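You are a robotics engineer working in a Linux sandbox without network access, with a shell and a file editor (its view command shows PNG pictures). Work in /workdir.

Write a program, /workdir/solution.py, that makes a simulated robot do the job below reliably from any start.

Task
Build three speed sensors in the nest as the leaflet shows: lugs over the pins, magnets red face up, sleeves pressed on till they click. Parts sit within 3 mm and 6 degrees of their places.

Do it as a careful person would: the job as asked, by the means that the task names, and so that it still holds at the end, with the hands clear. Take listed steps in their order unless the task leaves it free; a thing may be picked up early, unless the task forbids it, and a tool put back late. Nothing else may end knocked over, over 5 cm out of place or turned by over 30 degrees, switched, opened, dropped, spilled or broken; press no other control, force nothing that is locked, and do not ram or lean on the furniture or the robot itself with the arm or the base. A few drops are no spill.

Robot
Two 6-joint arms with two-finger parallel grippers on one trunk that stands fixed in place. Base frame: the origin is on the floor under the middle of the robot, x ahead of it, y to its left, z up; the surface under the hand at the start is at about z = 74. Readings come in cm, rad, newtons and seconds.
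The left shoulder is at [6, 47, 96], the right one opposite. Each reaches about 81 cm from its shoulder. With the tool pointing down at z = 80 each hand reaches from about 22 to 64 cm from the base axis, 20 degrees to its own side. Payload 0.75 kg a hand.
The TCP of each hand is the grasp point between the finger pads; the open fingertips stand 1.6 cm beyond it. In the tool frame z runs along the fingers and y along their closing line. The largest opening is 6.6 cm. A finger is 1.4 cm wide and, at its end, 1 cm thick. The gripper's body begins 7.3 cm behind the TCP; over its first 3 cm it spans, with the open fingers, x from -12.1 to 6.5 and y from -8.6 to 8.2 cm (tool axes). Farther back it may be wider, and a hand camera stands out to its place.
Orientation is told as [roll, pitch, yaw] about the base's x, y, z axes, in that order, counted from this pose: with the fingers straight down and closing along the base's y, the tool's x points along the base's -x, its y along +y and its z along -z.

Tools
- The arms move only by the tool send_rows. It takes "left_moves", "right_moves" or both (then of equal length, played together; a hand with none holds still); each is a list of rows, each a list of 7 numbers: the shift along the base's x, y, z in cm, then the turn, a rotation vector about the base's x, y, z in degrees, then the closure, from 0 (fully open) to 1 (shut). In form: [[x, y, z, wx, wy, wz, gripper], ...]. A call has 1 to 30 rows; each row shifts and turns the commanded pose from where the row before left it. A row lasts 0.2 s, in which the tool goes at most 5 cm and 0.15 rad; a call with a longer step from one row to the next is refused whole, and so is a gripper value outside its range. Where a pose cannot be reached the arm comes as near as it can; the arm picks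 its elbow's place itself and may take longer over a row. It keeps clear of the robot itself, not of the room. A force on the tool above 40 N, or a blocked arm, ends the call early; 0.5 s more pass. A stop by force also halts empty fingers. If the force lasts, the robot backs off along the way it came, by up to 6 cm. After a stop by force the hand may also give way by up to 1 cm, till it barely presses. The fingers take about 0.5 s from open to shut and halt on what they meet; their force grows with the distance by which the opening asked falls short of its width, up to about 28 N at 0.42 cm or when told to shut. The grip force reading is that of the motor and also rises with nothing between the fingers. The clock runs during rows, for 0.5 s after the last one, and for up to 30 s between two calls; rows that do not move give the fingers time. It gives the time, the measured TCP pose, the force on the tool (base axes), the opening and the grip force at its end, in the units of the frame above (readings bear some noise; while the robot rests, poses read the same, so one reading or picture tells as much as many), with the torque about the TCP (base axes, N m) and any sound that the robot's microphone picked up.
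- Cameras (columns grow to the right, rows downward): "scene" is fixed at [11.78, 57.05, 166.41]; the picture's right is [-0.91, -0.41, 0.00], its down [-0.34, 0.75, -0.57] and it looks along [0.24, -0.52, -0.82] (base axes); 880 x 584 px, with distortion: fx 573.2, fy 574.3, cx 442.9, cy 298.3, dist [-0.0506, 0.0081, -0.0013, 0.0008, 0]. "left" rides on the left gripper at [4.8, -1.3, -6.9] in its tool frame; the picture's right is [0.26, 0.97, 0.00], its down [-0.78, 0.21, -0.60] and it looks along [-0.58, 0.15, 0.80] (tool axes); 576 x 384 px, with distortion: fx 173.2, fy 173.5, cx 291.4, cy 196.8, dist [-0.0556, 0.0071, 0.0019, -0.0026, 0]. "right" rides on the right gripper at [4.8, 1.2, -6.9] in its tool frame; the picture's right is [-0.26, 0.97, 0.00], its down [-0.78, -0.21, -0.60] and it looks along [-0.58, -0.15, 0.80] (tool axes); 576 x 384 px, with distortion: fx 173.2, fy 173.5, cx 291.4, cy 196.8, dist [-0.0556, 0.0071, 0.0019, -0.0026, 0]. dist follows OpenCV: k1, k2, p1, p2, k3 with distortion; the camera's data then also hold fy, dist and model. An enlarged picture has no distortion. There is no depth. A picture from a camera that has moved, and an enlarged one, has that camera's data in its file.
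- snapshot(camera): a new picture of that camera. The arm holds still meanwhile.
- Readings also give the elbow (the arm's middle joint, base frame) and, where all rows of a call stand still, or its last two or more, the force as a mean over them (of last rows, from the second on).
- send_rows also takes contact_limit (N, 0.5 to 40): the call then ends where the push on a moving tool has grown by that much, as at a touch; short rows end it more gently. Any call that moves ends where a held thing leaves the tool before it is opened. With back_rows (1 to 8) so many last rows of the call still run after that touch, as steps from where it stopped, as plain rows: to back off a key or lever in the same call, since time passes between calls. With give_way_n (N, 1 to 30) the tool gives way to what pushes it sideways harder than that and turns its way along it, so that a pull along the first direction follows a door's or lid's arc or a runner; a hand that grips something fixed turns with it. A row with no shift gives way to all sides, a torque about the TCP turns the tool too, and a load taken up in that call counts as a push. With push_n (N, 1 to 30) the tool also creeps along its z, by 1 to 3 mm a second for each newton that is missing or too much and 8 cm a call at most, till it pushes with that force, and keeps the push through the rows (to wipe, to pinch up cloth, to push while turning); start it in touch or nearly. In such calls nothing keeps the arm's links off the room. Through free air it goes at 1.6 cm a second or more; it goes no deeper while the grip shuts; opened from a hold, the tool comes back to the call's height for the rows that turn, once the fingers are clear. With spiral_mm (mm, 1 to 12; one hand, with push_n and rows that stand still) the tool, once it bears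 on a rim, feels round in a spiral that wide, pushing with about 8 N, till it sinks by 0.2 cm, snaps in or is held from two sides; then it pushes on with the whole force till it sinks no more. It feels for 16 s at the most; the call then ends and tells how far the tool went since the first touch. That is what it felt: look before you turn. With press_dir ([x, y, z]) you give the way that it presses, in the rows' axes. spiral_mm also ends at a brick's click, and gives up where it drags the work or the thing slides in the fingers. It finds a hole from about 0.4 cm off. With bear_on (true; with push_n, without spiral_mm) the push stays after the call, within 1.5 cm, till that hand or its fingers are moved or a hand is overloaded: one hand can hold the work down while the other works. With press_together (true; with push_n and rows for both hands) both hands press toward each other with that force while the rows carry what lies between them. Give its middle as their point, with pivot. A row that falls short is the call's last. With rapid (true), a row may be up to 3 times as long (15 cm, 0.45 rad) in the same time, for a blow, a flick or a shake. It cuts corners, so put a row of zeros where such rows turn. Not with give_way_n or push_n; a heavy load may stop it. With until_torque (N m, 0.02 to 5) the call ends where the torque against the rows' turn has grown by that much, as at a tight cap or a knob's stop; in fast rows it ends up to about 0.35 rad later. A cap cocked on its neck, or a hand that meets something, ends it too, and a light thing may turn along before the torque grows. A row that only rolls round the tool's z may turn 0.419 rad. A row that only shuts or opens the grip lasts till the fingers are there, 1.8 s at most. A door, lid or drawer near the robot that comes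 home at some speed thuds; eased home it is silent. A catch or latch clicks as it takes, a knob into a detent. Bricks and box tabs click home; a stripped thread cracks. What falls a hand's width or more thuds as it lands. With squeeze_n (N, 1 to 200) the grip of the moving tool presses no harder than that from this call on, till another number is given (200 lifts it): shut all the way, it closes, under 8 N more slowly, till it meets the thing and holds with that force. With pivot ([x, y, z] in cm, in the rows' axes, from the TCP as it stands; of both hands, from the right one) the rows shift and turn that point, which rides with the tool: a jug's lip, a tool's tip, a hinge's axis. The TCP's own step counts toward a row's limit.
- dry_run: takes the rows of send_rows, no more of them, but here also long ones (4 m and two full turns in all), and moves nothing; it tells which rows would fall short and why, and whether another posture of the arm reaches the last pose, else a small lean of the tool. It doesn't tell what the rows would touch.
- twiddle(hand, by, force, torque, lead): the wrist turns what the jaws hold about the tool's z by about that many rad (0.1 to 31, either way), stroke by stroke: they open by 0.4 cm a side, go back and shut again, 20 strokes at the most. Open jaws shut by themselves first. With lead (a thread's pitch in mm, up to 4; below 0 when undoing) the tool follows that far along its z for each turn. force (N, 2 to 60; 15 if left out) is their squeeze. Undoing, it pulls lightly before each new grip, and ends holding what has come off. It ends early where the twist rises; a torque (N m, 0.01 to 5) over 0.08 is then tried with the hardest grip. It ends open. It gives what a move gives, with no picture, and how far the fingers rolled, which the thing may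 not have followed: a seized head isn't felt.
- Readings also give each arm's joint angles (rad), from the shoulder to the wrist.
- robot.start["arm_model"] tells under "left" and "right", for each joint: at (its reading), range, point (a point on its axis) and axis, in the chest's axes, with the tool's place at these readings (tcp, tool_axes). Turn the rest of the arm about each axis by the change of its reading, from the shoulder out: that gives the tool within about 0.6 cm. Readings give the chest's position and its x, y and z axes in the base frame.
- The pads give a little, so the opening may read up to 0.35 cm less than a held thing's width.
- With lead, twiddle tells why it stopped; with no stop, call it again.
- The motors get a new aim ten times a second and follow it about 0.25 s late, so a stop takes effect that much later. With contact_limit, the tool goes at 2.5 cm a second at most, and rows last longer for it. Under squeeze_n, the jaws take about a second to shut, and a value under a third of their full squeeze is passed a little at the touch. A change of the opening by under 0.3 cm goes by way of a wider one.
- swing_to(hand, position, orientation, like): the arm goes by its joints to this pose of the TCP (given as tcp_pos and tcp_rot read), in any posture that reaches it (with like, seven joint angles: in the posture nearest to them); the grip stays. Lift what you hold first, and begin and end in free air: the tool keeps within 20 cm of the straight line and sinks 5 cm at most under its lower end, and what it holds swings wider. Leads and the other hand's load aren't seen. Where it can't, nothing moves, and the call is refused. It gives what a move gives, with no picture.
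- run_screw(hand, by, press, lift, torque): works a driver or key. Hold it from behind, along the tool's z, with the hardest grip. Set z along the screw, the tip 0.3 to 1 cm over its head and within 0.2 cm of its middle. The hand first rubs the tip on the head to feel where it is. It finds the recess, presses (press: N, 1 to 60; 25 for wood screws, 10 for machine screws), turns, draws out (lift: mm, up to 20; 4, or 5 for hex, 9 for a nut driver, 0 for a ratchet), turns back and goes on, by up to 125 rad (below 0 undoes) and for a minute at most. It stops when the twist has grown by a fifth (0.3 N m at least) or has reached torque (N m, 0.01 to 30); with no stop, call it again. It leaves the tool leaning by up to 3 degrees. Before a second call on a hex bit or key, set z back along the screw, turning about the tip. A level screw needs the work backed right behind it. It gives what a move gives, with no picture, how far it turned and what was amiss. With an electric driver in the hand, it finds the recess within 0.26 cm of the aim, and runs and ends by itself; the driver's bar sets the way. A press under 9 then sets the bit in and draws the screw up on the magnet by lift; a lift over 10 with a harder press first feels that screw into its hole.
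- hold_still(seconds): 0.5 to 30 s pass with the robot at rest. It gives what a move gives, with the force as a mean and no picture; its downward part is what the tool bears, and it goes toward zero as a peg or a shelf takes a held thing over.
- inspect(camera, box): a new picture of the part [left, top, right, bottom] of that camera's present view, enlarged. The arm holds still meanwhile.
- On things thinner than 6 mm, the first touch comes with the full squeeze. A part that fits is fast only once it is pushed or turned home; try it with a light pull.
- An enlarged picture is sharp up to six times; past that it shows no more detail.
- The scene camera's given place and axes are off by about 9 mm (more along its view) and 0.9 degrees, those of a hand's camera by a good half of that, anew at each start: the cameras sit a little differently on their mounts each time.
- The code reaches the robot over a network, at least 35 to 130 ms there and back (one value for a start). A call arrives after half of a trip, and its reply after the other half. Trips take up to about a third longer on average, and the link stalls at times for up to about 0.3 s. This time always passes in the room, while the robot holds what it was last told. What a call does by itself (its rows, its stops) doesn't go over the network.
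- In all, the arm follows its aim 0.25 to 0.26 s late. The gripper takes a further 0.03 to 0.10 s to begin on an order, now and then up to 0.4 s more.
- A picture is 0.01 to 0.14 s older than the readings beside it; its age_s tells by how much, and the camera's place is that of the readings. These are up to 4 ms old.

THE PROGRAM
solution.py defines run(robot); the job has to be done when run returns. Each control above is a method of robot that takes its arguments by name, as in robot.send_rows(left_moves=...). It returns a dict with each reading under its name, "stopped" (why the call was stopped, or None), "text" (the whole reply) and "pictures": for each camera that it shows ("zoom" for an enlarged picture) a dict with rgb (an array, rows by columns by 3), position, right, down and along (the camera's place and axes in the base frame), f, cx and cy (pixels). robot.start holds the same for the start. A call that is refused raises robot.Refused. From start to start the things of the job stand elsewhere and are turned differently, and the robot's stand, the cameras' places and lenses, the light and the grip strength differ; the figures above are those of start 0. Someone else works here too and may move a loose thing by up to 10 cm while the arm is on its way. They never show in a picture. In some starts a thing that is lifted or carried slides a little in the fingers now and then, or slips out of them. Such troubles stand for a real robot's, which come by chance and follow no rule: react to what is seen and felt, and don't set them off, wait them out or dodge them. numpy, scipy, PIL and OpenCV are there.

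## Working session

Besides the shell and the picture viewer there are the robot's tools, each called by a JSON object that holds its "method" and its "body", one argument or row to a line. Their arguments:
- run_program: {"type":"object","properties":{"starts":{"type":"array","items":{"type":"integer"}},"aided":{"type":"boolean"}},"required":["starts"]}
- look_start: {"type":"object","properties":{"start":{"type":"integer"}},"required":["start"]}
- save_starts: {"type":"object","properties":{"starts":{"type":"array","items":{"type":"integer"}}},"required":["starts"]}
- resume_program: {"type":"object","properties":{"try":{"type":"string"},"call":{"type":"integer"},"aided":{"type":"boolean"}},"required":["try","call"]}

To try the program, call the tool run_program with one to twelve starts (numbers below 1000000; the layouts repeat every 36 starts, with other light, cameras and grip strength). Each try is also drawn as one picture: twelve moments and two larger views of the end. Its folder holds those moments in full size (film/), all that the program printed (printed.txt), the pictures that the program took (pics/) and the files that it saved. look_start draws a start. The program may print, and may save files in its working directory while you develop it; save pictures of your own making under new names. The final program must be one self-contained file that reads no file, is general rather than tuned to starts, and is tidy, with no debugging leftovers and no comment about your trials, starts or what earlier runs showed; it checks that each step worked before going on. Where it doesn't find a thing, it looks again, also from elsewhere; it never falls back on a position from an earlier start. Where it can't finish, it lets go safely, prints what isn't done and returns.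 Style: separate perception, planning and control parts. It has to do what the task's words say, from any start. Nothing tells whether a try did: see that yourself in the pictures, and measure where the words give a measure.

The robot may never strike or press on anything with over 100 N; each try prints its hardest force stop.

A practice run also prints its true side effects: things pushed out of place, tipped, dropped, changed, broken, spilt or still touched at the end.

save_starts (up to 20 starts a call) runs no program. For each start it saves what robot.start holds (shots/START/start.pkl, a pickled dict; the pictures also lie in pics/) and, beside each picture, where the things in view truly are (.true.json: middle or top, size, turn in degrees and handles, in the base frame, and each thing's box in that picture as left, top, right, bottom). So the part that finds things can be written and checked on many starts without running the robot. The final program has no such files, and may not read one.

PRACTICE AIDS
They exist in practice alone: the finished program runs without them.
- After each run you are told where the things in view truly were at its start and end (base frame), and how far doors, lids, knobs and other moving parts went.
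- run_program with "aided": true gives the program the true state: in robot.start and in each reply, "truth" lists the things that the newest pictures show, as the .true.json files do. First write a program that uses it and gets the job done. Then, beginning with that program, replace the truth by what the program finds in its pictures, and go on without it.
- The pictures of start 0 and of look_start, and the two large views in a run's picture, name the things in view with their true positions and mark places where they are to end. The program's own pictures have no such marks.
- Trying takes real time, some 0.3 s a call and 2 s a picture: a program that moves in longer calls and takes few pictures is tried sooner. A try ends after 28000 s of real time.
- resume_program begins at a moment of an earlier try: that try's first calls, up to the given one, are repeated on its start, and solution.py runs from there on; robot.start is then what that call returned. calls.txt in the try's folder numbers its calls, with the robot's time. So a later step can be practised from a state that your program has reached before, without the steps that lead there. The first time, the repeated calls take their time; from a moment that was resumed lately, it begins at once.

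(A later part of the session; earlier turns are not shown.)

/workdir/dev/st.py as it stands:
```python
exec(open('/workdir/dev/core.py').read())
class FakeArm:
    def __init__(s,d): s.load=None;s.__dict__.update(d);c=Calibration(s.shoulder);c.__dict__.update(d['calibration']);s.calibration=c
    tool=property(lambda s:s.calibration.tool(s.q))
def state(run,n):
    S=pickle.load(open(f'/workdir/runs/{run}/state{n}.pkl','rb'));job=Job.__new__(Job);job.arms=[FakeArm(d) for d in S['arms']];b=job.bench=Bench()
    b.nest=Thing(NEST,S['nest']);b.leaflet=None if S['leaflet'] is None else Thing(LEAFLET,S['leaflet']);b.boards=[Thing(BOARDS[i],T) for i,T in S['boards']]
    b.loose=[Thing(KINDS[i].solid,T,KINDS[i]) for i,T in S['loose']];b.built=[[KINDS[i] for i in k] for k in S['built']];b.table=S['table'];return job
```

```bash
cd /workdir && cat dev/hooks.py; cat lg; cat dev/pv.py
```

```text
# ---------------- development hooks ----------------
import pickle,sys,time,traceback,os
np.set_printoptions(precision=2,suppress=True,linewidth=200)
class Dev:
    calls=0;clock=0;pics=0;views=[];fits=[];steps=[];log=None;truth=None;job=None
def say(*a):
    print(f'[{Dev.calls} {Dev.clock:.0f}s]',*a,file=Dev.log,flush=True)
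class Spy:
    def __init__(s,robot): s.r=robot;s.start=robot.start;s.Refused=robot.Refused
    def __getattr__(s,name):
        def call(**kw):
            r=getattr(s.r,name)(**kw);Dev.calls+=1;Dev.clock=r.get('clock',Dev.clock);Dev.pics+=len(r['pictures'])
            if r.get('truth'): Dev.truth=r['truth']
            if name!='inspect':
                Dev.steps.append((Dev.calls,kw,{k:v for k,v in r.items() if k not in('pictures','text','truth')}))
                extra=[l for l in r['text'].split('\n') if any(w in l.lower() for w in('sound','click','thud','hear','short'))]
                if r['stopped'] or extra: say('   !!',r['stopped'],extra)
            return r
        return call
def short(T,solid=None):
    p=T[:3,3] if solid is None else apply(T,solid.middle)
    return f'{p} tilt {angle(T[:3,2],UP)/DEG:.1f} yaw {heading(T[:3,0])/DEG:.0f}'
def hook(owner,name,after=None,before=None):
    f=owner[name] if isinstance(owner,dict) else getattr(owner,name)
    def g(*a,**k):
        if before: before(*a,**k)
        r=f(*a,**k)
        if after: after(r,*a,**k)
        return r
    if isinstance(owner,dict): owner[name]=g
    else: setattr(owner,name,g)
def _view(v,arm,point,half,**k):
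    v.n=Dev.pics;Dev.views.append(dict(n=v.n,call=Dev.calls,side=arm.side,T=v.T,f=v.f,c=v.centre,fingers=v.fingers,target=point,gains=arm.gains,mount=arm.mount,width=arm.width,by=sys._getframe(2).f_code.co_name))
def _name(solid): return next((k.name for k in KINDS if k.solid.creases is solid.creases),'nest' if solid is NEST else 'other')
def _fit(tag,views,solid,fit,T0=None):
    Dev.fits.append(dict(tag=tag,views=[v.n for v in views],solid=_name(solid),bodies=solid.bodies,T=fit.T,T0=T0,edges=fit.edges,colour=fit.colour,count=fit.count,call=Dev.calls))
    d='' if T0 is None else f'moved {apply(fit.T,solid.middle)-apply(T0,solid.middle)} {difference(fit.T,T0)[3:]/DEG}'
    say(f'  #{len(Dev.fits)-1} {tag} {_name(solid)} e{fit.edges:.2f} c{fit.colour:.2f} n{fit.count}',short(fit.T,solid) if T0 is None else d)
G=globals()
hook(Arm,'view',_view)
hook(G,'identify',lambda r,views,place,*a:_fit('identify',views,r[1].solid,r[0]) if r[1] else say('  identify nothing',place))
hook(G,'track',lambda r,views,thing,*a:_fit(sys._getframe(2).f_code.co_name,views,thing.solid,r,thing.T))
hook(G,'fit_held',lambda r,view,kind,tool,held,o:_fit('held',[view],kind.solid,r or Fit(tool@held),tool@held))
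hook(G,'fit_mount',lambda r,p,o,m:say('mount',None if r is None else difference(r,m)*[1,1,1,57,57,57]))
hook(G,'fit_nest',lambda r,v,g,rad:r is None and say('nest missed',v.n))
hook(G,'fit_leaflet',lambda r,v:say('leaflet',None if r is None else short(r)))
hook(Mosaic,'boards',lambda r,*a:say('boards',[short(b.T) for b in r]))
hook(Scout,'calibrate',lambda r,s:say('nest',short(s.bench.nest.T),[(a.calibration.offsets*1e3).round() for a in s.arms]))
hook(Journey,'best_stop',lambda r,j,arm,held,o:say('  stop',r and (short(r[0]),bool(r[1]))))
def _rt(a,v): o=direction(a.q[0]);return (10*np.array([v@o,v@np.cross(UP,o)])).round(1)
def _lower(r,a,g,point=FINGERTIP,clear=0,patience=1):
    say(f'  {"lowered" if clear else "lined"}: left {r:.2f} rt {_rt(a,a.offset(g,point))} turn {(difference(a.tool,g)[3:]/DEG).round(1)} Fz {a.reply[a.side+"_wrist_force"][2]}',*Dev.trace);Dev.trace=[]
hook(Arm,'lower',_lower)
Dev.trace=[]
hook(Arm,'sink',None,lambda a,d,m,p:Dev.trace.append(_rt(a,m) if m.any() else f'z{apply(a.tool,p)[2]:.2f}'))
hook(Arm,'close',lambda r,a:say('  closed',a.width,a.reply[a.side+'_finger_force']))
hook(Arm,'bear',lambda r,a,F,*x,**k:F>0 and say('  bear',round(F),apply(a.tool,FINGERTIP),a.reply[a.side+'_wrist_force']))
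hook(G,'fit_top',lambda r,v,head,stack:_fit('top',[v],stack[-1].solid,r,head@pose(None,stack[-1].seat*UP)))
hook(Scout,'gauge',lambda r,s,i:say('  gauge',i,r and round(r[1],2)))
def _grasp(r,j,terrain,T,near=None):
    if sys._getframe(2).f_code.co_name=='pick':
        W=T@r.tool;say(f'  grasp {r.arm.side} cost {r.cost:.1f} d {r.diameter} lean {np.arcsin(-W[2,0])/DEG:.0f} az {heading(W[:3,1])/DEG-90:.0f} q {inverse(r.arm.shoulder,W)}')
hook(Journey,'best_grasp',_grasp)
hook(Job,'move',None,lambda j,part,index,jo:say('MOVE',part.kind.name,short(part.T,part.solid),'to',index,'stops',len(jo.stops)))
hook(G,'intruder',lambda r,v,*a:say('  intruder',r,'pic',v.n,'worth',round(float(Dev.peak),2)))
hook(Mosaic,'peak',lambda r,*a:setattr(Dev,'peak',r[0]))
hook(G,'way_out',lambda r,*a:say('DRAG',*r))
def _state(job):
    kind=job.bench.next_kind()
    if job.unchecked or not kind: return
    robots=[a.robot for a in job.arms]
    for a in job.arms: a.robot=None
    pickle.dump(dict(arms=[{k:(v.__dict__ if k=='calibration' else v) for k,v in a.__dict__.items()} for a in job.arms],active=job.scout.active and job.scout.active.side,
        nest=job.bench.nest.T,leaflet=job.bench.leaflet and job.bench.leaflet.T,boards=[(BOARDS.index(b.solid),b.T) for b in job.bench.boards],loose=[(KINDS.index(t.kind),t.T) for t in job.bench.loose],
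        built=[[KINDS.index(k) for k in b] for b in job.bench.built],table=job.bench.table,last=job.last_seen,snapped=job.snapped),open(f'state{Dev.calls}.pkl','wb'))
    for a,r in zip(job.arms,robots): a.robot=r
    say('STATE',kind.name)
hook(Job,'advance',None,_state)
def _setback(*a,**k):
    Dev.bad+=1
    if Dev.bad>Dev.limit: raise GiveUp('dev limit')
Dev.bad=0;Dev.limit=8
hook(Job,'attempt',lambda r,j,step,*a:r or step.__name__=='park' or _setback())
def restore(job,path):
    S=pickle.load(open(path,'rb'));b=job.bench
    for a,d in zip(job.arms,S['arms']):
        a.calibration.__dict__.update(d['calibration']);a.__dict__.update({k:v for k,v in d.items() if k not in('robot','calibration')})
        if a.side==S['active']: job.scout.active=a
    b.nest=Thing(NEST,S['nest']);b.leaflet=None if S['leaflet'] is None else Thing(LEAFLET,S['leaflet']);b.boards=[Thing(BOARDS[i],T) for i,T in S['boards']]
    b.loose=[Thing(KINDS[i].solid,T,KINDS[i]) for i,T in S['loose']];b.built=[[KINDS[i] for i in k] for k in S['built']];b.table=S['table'];job.last_seen=S['last'];job.snapped=S.get('snapped',set())
_print=print
def _tb(r,*a):
    pass
def print(*a,**k):
    _print(*a,**k)
    if 'file' not in k: say('>>',*a)
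    if a and a[0]=='Not finished:': say(traceback.format_exc())
_run=run
def run(robot):
    Dev.log=open('log.txt','w');t0=time.process_time()
    if RESUME:
        Dev.calls=RESUME[1];Job.prepare=lambda j:restore(j,f'/workdir/runs/{RESUME[0]}/state{RESUME[1]}.pkl')
        if 'left' not in robot.start['pictures']:
            st=pickle.load(open('/workdir/shots/0/start.pkl','rb'));robot.start.update({k:v for k,v in st.items() if k not in robot.start or k=='pictures'})
    try: _run(Spy(robot))
    except Exception: say(traceback.format_exc());_print(traceback.format_exc()[-600:])
    say('END cpu',round(time.process_time()-t0));pickle.dump((Dev.views,Dev.fits,Dev.steps),open('log.pkl','wb'))
#!/bin/bash
# lg run from to : compact log by call numbers
awk -v a=$2 -v b=$3 '{n=substr($1,2)+0; if(n>=a&&n<=b)print}' runs/$1/log.txt | grep -v "${4:-recheck\|STATE}" | sed 's/  */ /g;s/\[ /[/g;s/ \]/]/g;s/^\[\([0-9]*\) [0-9]*s\]/\1/' | cut -c1-${5:-200}
"""pv.py run call... : pictures taken at these calls, with the believed plates drawn in"""
exec(open('/workdir/dev/st.py').read())
import os
def pics(run):
    V,F,S=pickle.load(open(f'/workdir/runs/{run}/log.pkl','rb'));P=sorted(glob.glob(f'/workdir/runs/{run}/pics/*zoom.png'),key=lambda f:int(os.path.basename(f).split('_')[0]))
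    return V,F,S,P
OFF={}
def view_of(run,d):
    f=[p for p in glob.glob(f'/workdir/runs/{run}/pics/*zoom.png')];f.sort(key=lambda f:int(os.path.basename(f).split('_')[0]))
    off=len(f)-pics(run)[0][-1]['n'] if run not in OFF else OFF[run];OFF[run]=off
    rgb=np.array(Image.open(f[d['n']-1+off]).convert('RGB'))*d['gains']
    return View(dict(rgb=rgb,f=d['f'],cx=d['c'][0],cy=d['c'][1]),d['T'],d['fingers'],d['target'])
if __name__=='__main__':
    run=sys.argv[1];V,F,S,P=pics(run);ims=[]
    for c in map(int,sys.argv[2:]):
        d=min(V,key=lambda d:abs(d['call']-c));v=view_of(run,d);im=None
        ns=[n for n in sorted(int(f[5:-4]) for f in os.listdir(f'/workdir/runs/{run}') if f.startswith('state'))];b=state(run,max([n for n in ns if n<=c] or ns[:1])).bench
        for t in b.plates(): im=draw(v,t.solid,t.T,im=im,col=(0,255,255))
        for f in F:
            if d['n']==f['views'][-1] and f['solid'] in [k.name for k in KINDS]: im=draw(v,[k for k in KINDS if k.name==f['solid']][0].solid,f['T'],im=im)
        cv2.putText(im,f"{d['call']} {d['by']}",(3,14),0,.45,(255,0,255),1);ims.append(im)
    sheet(ims,min(len(ims),2 if len(ims)<5 else 3))
```

```bash
cd /workdir && export OMP_NUM_THREADS=1 && python3 dev/pv.py 037_start191 354 356 364 366; ls runs/037_start191 | head -30; cat src/d_models.py | sed -n 1,188p
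```

```text
calls.txt
film
film.png
log.pkl
log.txt
pics
printed.txt
solution.py


# ======================================================================================
# MODELS: the parts, the fixtures and the hand
# ======================================================================================

TABLE = 74.0
NEST_TOP = TABLE + 2.5
TABLE_WIDTH = 120.0             # the nest is bolted on midway
POCKETS = (-7.5, 0.0, 7.5)      # along the nest's y
FULL_OPENING = 6.6


def head_solid():
    """Origin under the flange, pole along z, lug along -x."""
    lug = (-2.345, 0)
    creases = [teardrop(1.495, 0.79, 2.345, z) for z in (0, 0.9)]
    creases += [arc(r, z, 14, lug) for r in (0.328, 0.475) for z in (0, 0.9)]
    creases += [arc(0.941, 0.9, 24), arc(0.941, 2.16, 24), arc(0.297, 2.31, 10), arc(0.197, 5.0, 8)]
    creases += [rectangle(0.646, 0.845, 0.15, z, 0.25) for z in (-1.5, 0)]
    creases += [line([x, y, -1.5], [x, y, 0], 8) for x in (-0.606, 0.606) for y in (-0.805, 0.805)]
    bodies = [tube(1.495 - 0.705 * k, 0, 0.9, centre=(-2.345 * k, 0)) for k in np.linspace(0, 1, 5)]
    bodies += [tube(0.941, 0, 2.16), tube(0.79, 0, 2.31), tube(0.297, 0, 4.9), block(0.646, 0.845, -1.5, 0, 0.15)]
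    walls = [(1.495, 0, 0.9, 0), (0.79, 0, 0.9, -2.345), (0.941, 0.9, 2.16, 0), (0.297, 2.31, 4.8, 0)]
    marks = {"dark": [arc(1.25, 0, 8), arc(1.25, 0.9, 8), arc(1.495, 0.45, 6, (0, 0), -1.8, 1.8),
                      arc(0.941, 1.6, 8), arc(0.6, 2.31, 4), rectangle(0.646, 0.845, 0.3, -0.8, 1)],
             "brass": [arc(0.4, z, 6, lug) for z in (0, 0.9)]}
    return Solid(creases, bodies, walls, marks)


def head_on_flank(side):
    """The axes of a head that lies on one flank (side = 1 or -1) of its flange."""
    return rot(between([0.301, side * 0.954, 0], UP))


def ring_solid():
    creases = [arc(r, z, 40) for r in (0.985, 1.278) for z in (0, 0.8)] + [arc(1.356, z, 48) for z in (0.1, 0.7)]
    return Solid(creases, [tube(1.356, 0.1, 0.7, 0.985), tube(1.278, 0, 0.8, 0.985)], [(1.356, 0.1, 0.7, 0)],
                 {"green": [arc(1.12, z, 12) for z in (0, 0.8)]})


def magnet_solid():
    """The red face is on top."""
    creases = [arc(0.333, z, 20) for z in (0, 0.705, 0.8)] + [arc(0.85, z, 40) for z in (0.033, 0.705)]
    creases += [arc(0.817, z, 40) for z in (0, 0.8)]
    return Solid(creases, [tube(0.85, 0.033, 0.767, 0.333), tube(0.817, 0, 0.8, 0.333)], [(0.85, 0.033, 0.767, 0)],
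                 {"red": [arc(0.6, 0.8, 12)], "dark": [arc(0.85, 0.35, 8), arc(0.6, 0, 12)]})


def coil_solid():
    creases = [arc(0.335, z, 20) for z in (0, 0.16, 1.44, 1.6)] + [arc(0.785, z, 40) for z in (0.16, 1.44)]
    creases += [arc(0.85, z, 40) for z in (0.04, 0.16, 1.44, 1.56)]
    bodies = [tube(0.85, 0.04, 0.16, 0.335), tube(0.85, 1.44, 1.56, 0.335), tube(0.785, 0, 1.6, 0.335)]
    marks = {"copper": [arc(0.785, z, 10) for z in (0.5, 1.1)], "pale": [arc(0.6, z, 8) for z in (0, 1.6)]}
    return Solid(creases, bodies, [(0.785, 0.16, 1.44, 0)], marks)


def sleeve_solid():
    """Origin in the open end."""
    creases = [arc(1.232, z, 48) for z in (0, 0.54, 3.41)] + [arc(1.103, 3.56, 48), arc(0.99, 0, 40)]
    return Solid(creases, [tube(1.232, 0, 3.41, 0.99), tube(1.103, 3.36, 3.56)], [(1.232, 0, 3.41, 0)])


def nest_solid():
    """Origin in the mouth of the middle pocket; the pins lie along -x."""
    middle, tabs = (-0.8, 0), [(-0.8, -12.9), (-0.8, 12.9)]
    creases = [rectangle(5.0, 11.25, 0.6, 0, 0.45, middle), rectangle(5.48, 11.7, 0.8, -1.55, 0.9, middle)]
    for y in POCKETS:
        creases += [rectangle(0.84, 1.04, 0.3, 0, 0.2, (0, y)), rectangle(0.69, 0.89, 0.2, -0.18, 0.25, (0, y)),
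                    arc(0.2, 0.76, 8, (-2.3, y))]
    creases += [arc(0.42, 0.07, 10, (x - 0.8, y)) for x in (-4, 4) for y in (-10.2, 10.2)]
    creases += [rectangle(1.2, 1.0, 0.1, -2.2, 0.7, tab) for tab in tabs]
    bodies = [block(5, 11.25, -2.5, 0, 0.6, middle), block(5.48, 11.7, -2.5, -1.55, 0.8, middle)]
    bodies += [block(1.2, 1.0, -2.5, -2.1, 0, tab) for tab in tabs] + [tube(0.55, -2.5, -1.7, 0, tab) for tab in tabs]
    bodies += [tube(0.2, 0, 0.76, 0, (-2.3, y)) for y in POCKETS]
    pocket_floors = [[x, y + d, -0.1] for y in POCKETS for x in (-0.2, 0.2) for d in (-0.3, 0.3)]
    return Solid(creases, bodies, marks={"dark": [pocket_floors]}, skin=0.22)


def board_solid(depth, studs, rail=False):
    """A kit board with rows of three studs (x, radius), and maybe a rail with pockets."""
    rows = (-5.5, 0, 5.5)
    creases = [rectangle(depth / 2, 9, 0.8, 0.8, 0.5)]
    creases += [arc(r, 1.2, int(6 + 10 * r), (x, y)) for x, r in studs for y in rows]
    bodies = [block(depth / 2, 9, 0, 0.8, 0.8)] + [tube(r, 0, 1.2, 0, (x, y)) for x, r in studs for y in rows]
    if rail:
        creases += [rectangle(2.5, 8.5, 0.5, 2.5, 0.5, (4, 0))]
        creases += [rectangle(0.75, 0.95, 0.2, 2.5, 0.4, (4.5, y)) for y in rows]
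        bodies += [block(2.5, 8.5, 0, 2.5, 0.5, (4, 0))]
    return Solid(creases, bodies, marks={"pale": [[[x, y, 0.8] for x in (-7, -2) for y in (-8, -3, 3, 8)]]}, skin=0.1)


def leaflet_solid():
    """Origin in the middle of its foot; it leans back along x."""
    top = np.array([14.0, 0, 26.3])
    creases = [line(-21 * EY + end, 21 * EY + end, 40) for end in (0 * top, top)]
    creases += [line(y * EY, y * EY + top, 24) for y in (-21, 21)]
    steps = np.linspace(0, 1, 21)[1:]
    bodies = [block(0.6, 21, 0, k * top[2], 0, (k * top[0] - 0.6, 0)) for k in steps]
    bodies += [block(3, 21, 0, 0.5, 0, (16.4, 0))]
    marks = {"pale": [line(-20.2 * EY + k * top, 20.2 * EY + k * top, 28) for k in (0.03, 0.15, 0.35)],
             "blue": [line([x, -23, 0], [x, 23, 0], 30) for x in (-0.8, -2.5)]
             + [line([0, y, 0], [8, y, 0], 8) for y in (-24, -22, 22, 24)]}
    return Solid(creases, bodies, marks=marks, skin=1.0)


@dataclass(eq=False)
class Kind:
    """A kind of part. Heights are along its axis, or along the head's for `seat` and `mouth`."""
    name: str
    solid: Solid
    seat: float         # where its origin ends
    mouth: float        # where its origin is when it first meets what guides it
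    holds: tuple        # where it can be gripped: (height, diameter, cost)
    face: tuple         # where it can be pressed: (height, opening of the fingers)
    round: bool = True
    reversible: bool = False


HEAD = Kind("head", head_solid(), 0.0, 1.5, ((1.6, 1.88, 0.0), (3.5, 0.6, 2.0), (4.2, 0.6, 2.5)), (0.9, 2.3),
            round=False)
RING = Kind("ring", ring_solid(), 0.9, 2.31, ((0.4, 2.71, 0.0),), (0.8, 2.15), reversible=True)
MAGNET = Kind("magnet", magnet_solid(), 2.31, 5.0, ((0.4, 1.7, 0.0),), (0.8, 1.0))
COIL = Kind("coil", coil_solid(), 3.11, 5.0, ((0.8, 1.64, 0.0),), (1.6, 1.0), reversible=True)
SLEEVE = Kind("sleeve", sleeve_solid(), 1.7, 4.71, ((1.7, 2.46, 0.0), (2.6, 2.46, 0.2)), (3.56, 0.3))
KINDS = (HEAD, RING, MAGNET, COIL, SLEEVE)      # in the leaflet's order
NEST, LEAFLET = nest_solid(), leaflet_solid()
BOARDS = (board_solid(16, [(-4.5, 0.22)], rail=True), board_solid(18, [(-6, 0.85), (0, 0.22), (6, 0.85)]))

FINGERTIP = np.array([0.32, 0, 1.56])       # midway between the tips' edges, in the tool's frame


def finger_section(opening, depth):
    """The span in x and in y of the finger on the +y side, `depth` behind its tip."""
    inner = opening / 2 + 0.099 * depth
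    return (-0.18 - 0.359 * depth, 0.82 + 0.194 * depth), (inner, inner + 0.17 + 0.348 * depth)


def finger_corners(opening, depth):
    xs, ys = finger_section(opening, depth)
    return np.array([[x, y, FINGERTIP[2] - depth] for x in xs for y in ys])


def fingers_solid(opening):
    """The edges of both fingers that the hand's own camera sees."""
    tip, back = finger_corners(opening, 0), finger_corners(opening, 4)
    window = [[x, opening / 2 + 0.099 * depth, FINGERTIP[2] - depth]
              for x, depth in ((0.2, 1.8), (0.592, 3.8), (-0.524, 3.8))]
    edges = np.vstack([line(tip[0], tip[2], 14), line(tip[2], back[2], 14), line(tip[0], back[0], 20),
                       line(tip[3], back[3], 20), line(window[0], window[1], 8), line(window[0], window[2], 8)])
    return Solid([edges, edges * [1, -1, 1, 1, -1, 1]], [tube(0.1, 0.5, 0.6)], skin=1.0)


def hand_hulls(opening, load, mount, margin):
    """The fingers and a load of points, a little enlarged, as convex hulls in the frame of a camera at `mount`."""
    finger, hulls = np.vstack([finger_corners(opening, 0), finger_corners(opening, 8.5)]), []
    for points in (finger, finger * [1, -1, 1], *([] if load is None else [load])):
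        planes = ConvexHull(apply(inv(mount), points)).equations
        hulls.append(np.unique(np.c_[planes[:, :3], margin - planes[:, 3]].round(4), axis=0))
    return hulls


def pad_points(opening):
    """Points on the gripping face of either finger."""
    x, depth = grid(np.linspace(-0.2, 0.85, 4), np.linspace(0, 1.2, 5))
    pad = np.c_[x, opening / 2 + 0.099 * depth, FINGERTIP[2] - depth]
    return np.array([pad, pad * [1, -1, 1]])


def box_points(xs, ys, z, step):
    """Points round the rim of a level rectangle."""
    x, y = grid(*(np.linspace(a, b, int(np.ceil((b - a) / step)) + 1) for a, b in (xs, ys)))
    rim = np.isin(x, xs) | np.isin(y, ys)
    return np.c_[x, y, np.full(len(x), z)][rim]


@functools.lru_cache(maxsize=64)
def hand_points(opening):
    """Points on the fingertips, on the rest of the fingers and on the hand's body."""
    def fingers(depths, step):
        one = np.vstack([box_points(*finger_section(opening, d), FINGERTIP[2] - d, step) for d in depths])
        return np.vstack([one, one * [1, -1, 1]])

    blocks = [((-3.5, 3.5), (-8.6, 8.6), (-7.3, -10.5)), ((-1, 1), (-6, 6), (-7.3,)),
              ((3.5, 6.5), (-2.5, 2.5), (-6.0, -9.0)), ((-12.1, -5.5), (-2.5, 2.5), (-8.5, -13.5)),
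              ((-4, 4), (-4, 4), (-14, -19, -24))]
    body = np.vstack([box_points(xs, ys, z, 1.8 if z > -9 else 3.5) for xs, ys, zs in blocks for z in zs])
    return fingers((0, 0.45, 0.9), 0.55), fingers((1.6, 2.6, 3.8, 5.2, 6.8), 1.4), bodyTraceback (most recent call last):
  File "/workdir/dev/pv.py", line 17, in <module>
    ns=[n for n in sorted(int(f[5:-4]) for f in os.listdir(f'/workdir/runs/{run}') if f.startswith('state'))];b=state(run,max([n for n in ns if n<=c] or ns[:1])).bench
                                                                                                                          ~~~^^^^^^^^^^^^^^^^^^^^^^^^^^^^^^^^^^^
ValueError: max() iterable argument is empty
```

View /tmp/m.png

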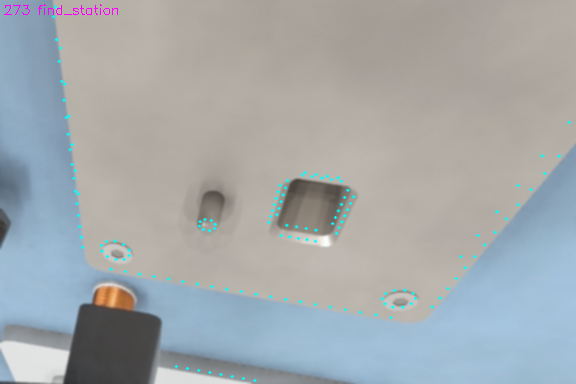

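```bash
cd /workdir && export OMP_NUM_THREADS=1 && cp runs/034_start191/state183.pkl runs/037_start191/ 2>/dev/null; python3 dev/pv.py 037_start191 354 356 364 366; cat runs/037_start191/printed.txt | tail -30
```

```text
Not finished: test done
Sensor 1 lacks its head, ring, magnet, coil, sleeve.
Sensor 2 lacks its head, ring, magnet, coil, sleeve.
Sensor 3 lacks its head, ring, magnet, coil, sleeve.
```

View /tmp/m.png

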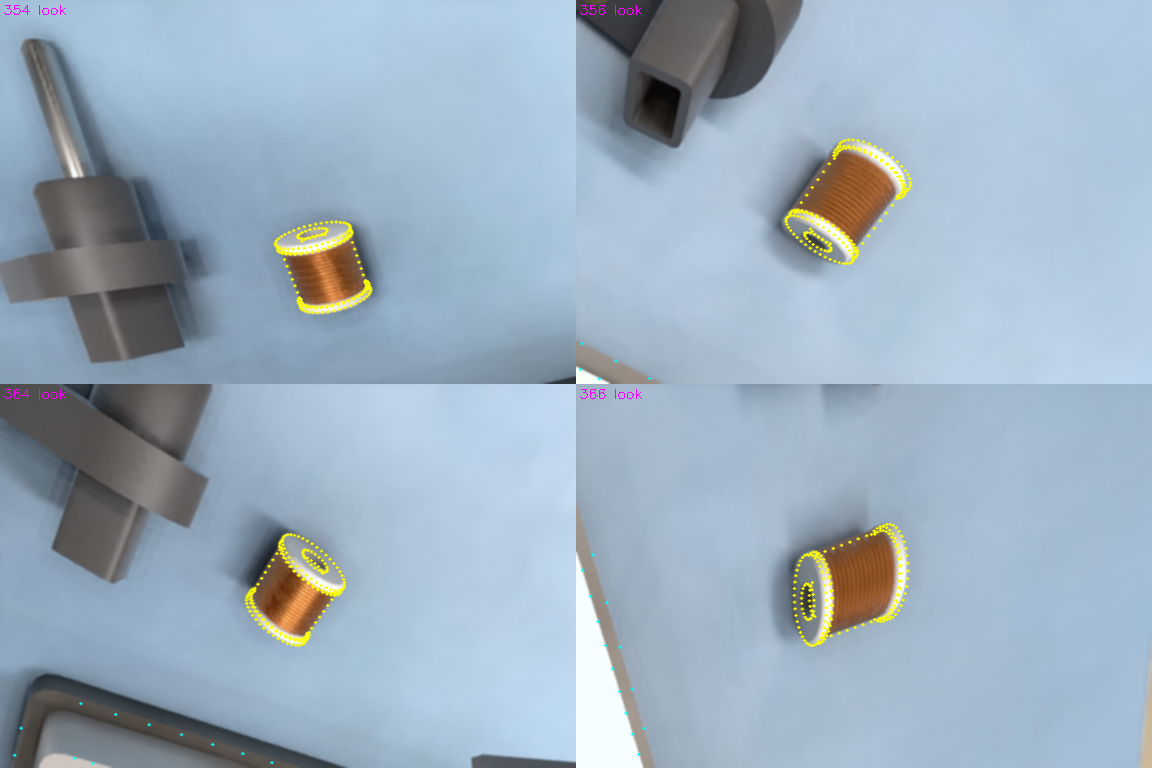

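```bash
cd /workdir && cat src/e_vision.py
```

```text
# ======================================================================================
# PERCEPTION: pictures and the fitting of shapes to them
# ======================================================================================

def ramp(x, zero, one):
    return np.clip((x - zero) / (one - zero), 0, 1)


def colour_shares(rgb, bright):
    """How well pixels match each named colour, from 0 to 1; `bright` is the picture's level."""
    r, g, b = np.moveaxis(np.log(rgb + 8), -1, 0)
    warm, yellow, level = r - g, g - b, rgb.max(-1) / bright
    blue = ramp(b - r, 0.06, 0.2)
    plain = ramp(np.abs(warm) + np.abs(yellow), 0.6, 0.4)
    return {"red": ramp(warm, 0.4, 0.65) * ramp(yellow, 0.45, 0.3),
            "copper": ramp(warm, 0.3, 0.45) * ramp(yellow, 0.3, 0.45),
            "green": ramp(warm, -0.3, -0.5) * ramp(yellow, 0.1, 0.3),
            "brass": ramp(warm, 0.45, 0.35) * ramp(warm, -0.15, -0.05) * ramp(yellow, 0.25, 0.45),
            "dark": ramp(level, 0.62, 0.45) * ramp(b - r, 0.36, 0.22) * plain,
            "pale": ramp(level, 0.45, 0.6) * (1 - blue) * plain,
            "blue": blue * ramp(yellow, 0.05, -0.02)}


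def sample(image, u, cubic=False):
    """Values of an image at pixel places u (rows x columns x 2)."""
    return cv2.remap(image, u.astype(np.float32), None, cv2.INTER_CUBIC if cubic else cv2.INTER_LINEAR,
                     borderMode=cv2.BORDER_REPLICATE)


class View:
    """An enlarged picture, with the camera's pose T and the fingers that stand in its way."""

    def __init__(self, picture, T, fingers=(), target=None):
        self.image = cv2.GaussianBlur(np.asarray(picture["rgb"], np.float32), (0, 0), 0.7)
        self.bright = float(np.percentile(self.image[::8, ::8].max(-1), 70)) + 1
        self.f, self.centre = picture["f"], np.array([picture["cx"], picture["cy"]])
        self.size = np.array(self.image.shape[1::-1])
        self.T, self.fingers, self.target = T, fingers, target

    @property
    def eye(self):
        return self.T[:3, 3]

    def local(self, points):
        return (points - self.eye) @ self.T[:3, :3]

    def pixels(self, local):
        return self.f * local[..., :2] / np.maximum(local[..., 2:], 0.3) + self.centre

    def scale(self, point):
        """Pixels per cm at a point."""
        return self.f / max(self.local(point)[2], 1.0)

    def sees(self, local):
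        """Which points, in the camera's frame, lie in the picture and not behind a finger."""
        u = self.pixels(local)
        return (u > 3).all(-1) & (u < self.size - 4).all(-1) & (local[..., 2] > 1) \
            & ~behind_hulls(local, self.fingers)

    def find_edges(self, u, normal, reach):
        """Distance along the normals to the likeliest edge near each pixel, and its contrast."""
        steps = np.arange(-reach - 1.5, reach + 1.6, 0.5)
        across = u[:, None] + normal[:, None] * steps[:, None]
        along = normal[:, None, ::-1] * [1, -1]
        profile = sum(sample(self.image, across + k * along, True) for k in (-1, 0, 1)) / 3
        slope = np.linalg.norm(profile[:, 2:] - profile[:, :-2], axis=2)
        peak = (slope[:, 1:-1] >= slope[:, 2:]) & (slope[:, 1:-1] > slope[:, :-2])
        gain = 200 / (profile.mean((1, 2)) + 70)
        merit = peak * np.minimum(slope[:, 1:-1] * gain[:, None], 20)
        merit *= np.exp(-0.5 * (steps[2:-2] / (0.6 * reach)) ** 2)
        best, rows = merit.argmax(1), np.arange(len(u))
        a, b, c = (slope[rows, best + k] for k in range(3))
        place = steps[best + 2] + 0.25 * np.clip((a - c) / (a - 2 * b + c - 1e-6), -1, 1)
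        return place, b * gain * (merit.max(1) > 0)

    def match(self, solid, T, drift, reach):
        """Gaps between the solid's edges and the picture's: gap, weight, and the gap's derivatives."""
        edges = solid.edges(apply(inv(T), self.eye))
        points = apply(T, edges[:, :3])
        keep = self.sees(self.local(points))
        if keep.sum() < 4:
            return np.zeros(0), np.zeros(0), np.zeros((0, 6)), np.zeros((0, 2))
        points, tangents = points[keep], edges[keep, 3:] @ T[:3, :3].T
        local = self.local(points)
        u = self.pixels(local)
        normal = unit(self.pixels(self.local(points + 0.01 * tangents)) - u)[:, ::-1] * [-1, 1]
        gap, contrast = self.find_edges(u + drift, normal, reach)
        pull = np.c_[normal, -(normal * local[:, :2]).sum(1) / local[:, 2]] * self.f / local[:, 2:]
        pull = pull @ self.T[:3, :3].T
        lever = points - apply(T, solid.middle)
        return gap, ramp(contrast, 2, 10), np.c_[pull, np.cross(lever, pull)], normal

    def colours(self, solid, T):
        """For each colour of the solid, how well its marks in sight match."""
        found = {}
        for name, marks in solid.marks.items():
            local = self.local(apply(T, marks[solid.shows(marks, apply(inv(T), self.eye))]))
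            local = local[self.sees(local)]
            if len(local):
                found[name] = colour_shares(sample(self.image, self.pixels(local)[None])[0], self.bright)[name]
        return found


def behind_hulls(points, hulls):
    """Whether the way from the origin to each point crosses a convex hull (rows n, d: n.x <= d)."""
    hidden = np.zeros(points.shape[:-1], bool)
    for hull in hulls:
        rate = points @ hull[:, :3].T + 1e-9
        share = hull[:, 3] / rate
        hidden |= np.where(rate < 0, share, 0).max(-1) < np.where(rate > 0, share, 1).min(-1).clip(None, 1)
    return hidden


@dataclass
class Fit:
    """A pose of a solid, with the shares of its edges and of its colours that the pictures bear out."""
    T: np.ndarray
    edges: float = 0.0
    colour: float = 0.0
    count: int = 0

    @property
    def merit(self):
        return self.edges * (0.25 + 0.75 * self.colour)


def refine(views, solid, T, reaches, spread=(1.0, 0.2), slack=0.06):
    """Moves a solid till its edges lie on those of the pictures.

    reaches: how far to look for edges, in pixels, round by round; spread: how far (cm, rad) the
    first pose may be off; slack: how far (cm) the pictures may disagree among themselves.
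    """
    middle = pose(None, solid.middle)
    first, drifts = T @ middle, np.zeros((len(views), 2))
    slacks = [(slack if len(views) > 1 else 1e-4) * view.scale(first[:3, 3]) for view in views]
    stiffness = 1 / np.r_[np.repeat(spread, 6 // len(spread)), np.repeat(slacks, 2)] ** 2
    for reach in reaches:
        gaps, weights, rows = [np.zeros(0)], [np.zeros(0)], [np.zeros((0, len(stiffness)))]
        for i, view in enumerate(views):
            gap, weight, by_pose, by_drift = view.match(solid, T, drifts[i], reach)
            row = np.zeros((len(gap), len(stiffness)))
            row[:, :6], row[:, 6 + 2 * i:8 + 2 * i] = by_pose, by_drift
            gaps.append(gap), weights.append(weight), rows.append(row)
        gap, weight, J = np.concatenate(gaps), np.concatenate(weights), np.vstack(rows)
        if len(gap) < 8:
            return Fit(T)
        back, left = np.r_[difference(first, T @ middle), -drifts.ravel()], gap
        for share in (0.6, 0.4, 0.3, 0.3):
            trust = weight / (1 + (left / max(share * reach, 0.7)) ** 2) ** 2
            step = np.linalg.solve(J.T * trust @ J + np.diag(stiffness), J.T @ (trust * gap) + stiffness * back)
            left = gap - J @ step
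        T, drifts = nudged(T @ middle, step[:6]) @ inv(middle), drifts + step[6:].reshape(-1, 2)
    seen = [view.colours(solid, T) for view in views]
    groups = [np.concatenate([s[name] for s in seen if name in s]) for name in set().union(*seen)]
    colour = sum(g.sum() for g in groups) / sum(len(g) for g in groups) if groups else 1.0
    return Fit(T, float(np.mean((np.abs(left) < 1) & (weight > 0.15))), float(colour), len(gap))


class Sheet:
    """A picture laid flat on a plane: cell by cell the edges' directions and the colours.

    The cells cover `half` = (hx, hy) cm each way from the origin of `plane`, in its x and y.
    """
    FINE = 3

    def __init__(self, view, plane, half, cell):
        self.view, self.plane, self.cell = view, plane, cell
        self.middle = np.ceil(np.asarray(half) / cell).astype(int)
        axes = [(np.arange((2 * n + 1) * self.FINE) - (n * self.FINE + 1)) * cell / self.FINE
                for n in self.middle]
        to_camera = (inv(view.T) @ plane).astype(np.float32)
        local = axes[0].astype(np.float32)[:, None, None] * to_camera[:3, 0] \
            + axes[1].astype(np.float32)[None, :, None] * to_camera[:3, 1] + to_camera[:3, 3]
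        blur = 0.4 * view.scale(plane[:3, 3]) * cell / self.FINE
        image = cv2.GaussianBlur(view.image, (0, 0), blur) if blur > 0.6 else view.image
        flat = sample(image, view.pixels(local))
        self.points = apply(view.T, local[1::self.FINE, 1::self.FINE])
        valid = view.sees(local[1::self.FINE, 1::self.FINE]).astype(np.uint8)
        self.valid = cv2.erode(valid, np.ones((3, 3), np.uint8)).astype(np.float32)
        gx, gy = cv2.Sobel(flat, -1, 0, 1) / 8, cv2.Sobel(flat, -1, 1, 0) / 8
        xx, xy, yy = ((a * b).sum(-1) for a, b in ((gx, gx), (gx, gy), (gy, gy)))
        floor = ((flat.mean(-1) + 70) / 50) ** 2
        field = self.pooled(np.dstack([yy - xx, -2 * xy]) / (xx + yy + floor)[..., None])
        field = cv2.GaussianBlur(field * self.valid[..., None], (0, 0), 0.7)
        self.field = field[..., 0] + 1j * field[..., 1]
        self.rgb = self.pooled(flat)
        self.colours = {name: share * self.valid for name, share in colour_shares(self.rgb, view.bright).items()}

    def pooled(self, image):
        return cv2.resize(image, None, fx=1 / self.FINE, fy=1 / self.FINE, interpolation=cv2.INTER_AREA)

    def cells(self, points):
        """Where points fall on the sheet, seen from the camera, in cells from its middle."""
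        to_plane = inv(self.plane)
        eye, points = apply(to_plane, self.view.eye), apply(to_plane, points)
        depth = np.maximum((eye[2] - points[:, 2:]) / eye[2], 0.05)
        return (eye[:2] + (points[:, :2] - eye[:2]) / depth) / self.cell

    def slid(self, layer, cells, weights, reach):
        """The weighted sum of a layer over some cells, for every shift of up to `reach` cells."""
        cells = np.round(cells).astype(int)
        inside = (np.abs(cells) <= self.middle - reach).all(1)
        corners = cells[inside] + self.middle - reach
        windows = np.lib.stride_tricks.sliding_window_view(layer, (2 * reach + 1,) * 2)
        return np.tensordot(weights[inside].astype(layer.dtype), windows[corners[:, 0], corners[:, 1]], 1).real

    def support(self, solid, T, reach, every):
        """How well the sheet bears out the solid at T, for every shift along the plane."""
        eye = apply(inv(T), self.view.eye)
        edges = solid.edges(eye, every)
        cells = self.cells(apply(T, edges[:, :3]))
        run = (self.cells(apply(T, edges[:, :3] + 0.01 * edges[:, 3:])) - cells) @ [1, 1j]
        total = self.slid(self.field, cells, np.exp(-2j * np.angle(run)) / max(len(edges), 20), reach)
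        marks = {name: points[solid.shows(points, eye)] for name, points in solid.marks.items()}
        count = sum(len(points) for points in marks.values())
        for name, points in marks.items():
            weights = np.full(len(points), 0.3 / max(count, 1))
            total = total + self.slid(self.colours[name], self.cells(apply(T, points)), weights, reach)
        return total


def hunt(views, solid, poses, radius, cell, keep=4, spread=(1.0, 0.2), axes=np.eye(3), slack=0.06,
         worth=lambda fit: fit.merit):
    """The best fit of a solid near any of the poses, each slid by up to `radius` along the x and
    y of `axes`; `cell` is the coarseness of that search."""
    centre = np.mean([apply(T, solid.middle) for T in poses], 0)
    reach = int(np.ceil(radius / cell))
    half = radius + 1.4 * solid.radius + 2 * cell
    sheets = [Sheet(view, pose(axes, centre), (half, half), cell) for view in views]
    found = []
    for T in poses:
        total = sum(sheet.support(solid, T, reach, 2) for sheet in sheets)
        best = np.array(np.unravel_index(total.argmax(), total.shape))
        found.append((total.max(), shifted(T, axes[:, :2] @ (best - reach) * cell)))
    found.sort(key=lambda item: -item[0])
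    wide = 2.2 * cell * np.mean([view.scale(centre) for view in views])
    reaches = [max(wide * share, 2.5) for share in (1, 0.7, 0.45, 0.25)] + [2]
    fits = [refine(views, solid, T, reaches, spread, slack) for _, T in found[:keep]]
    return max(fits, key=worth)
```

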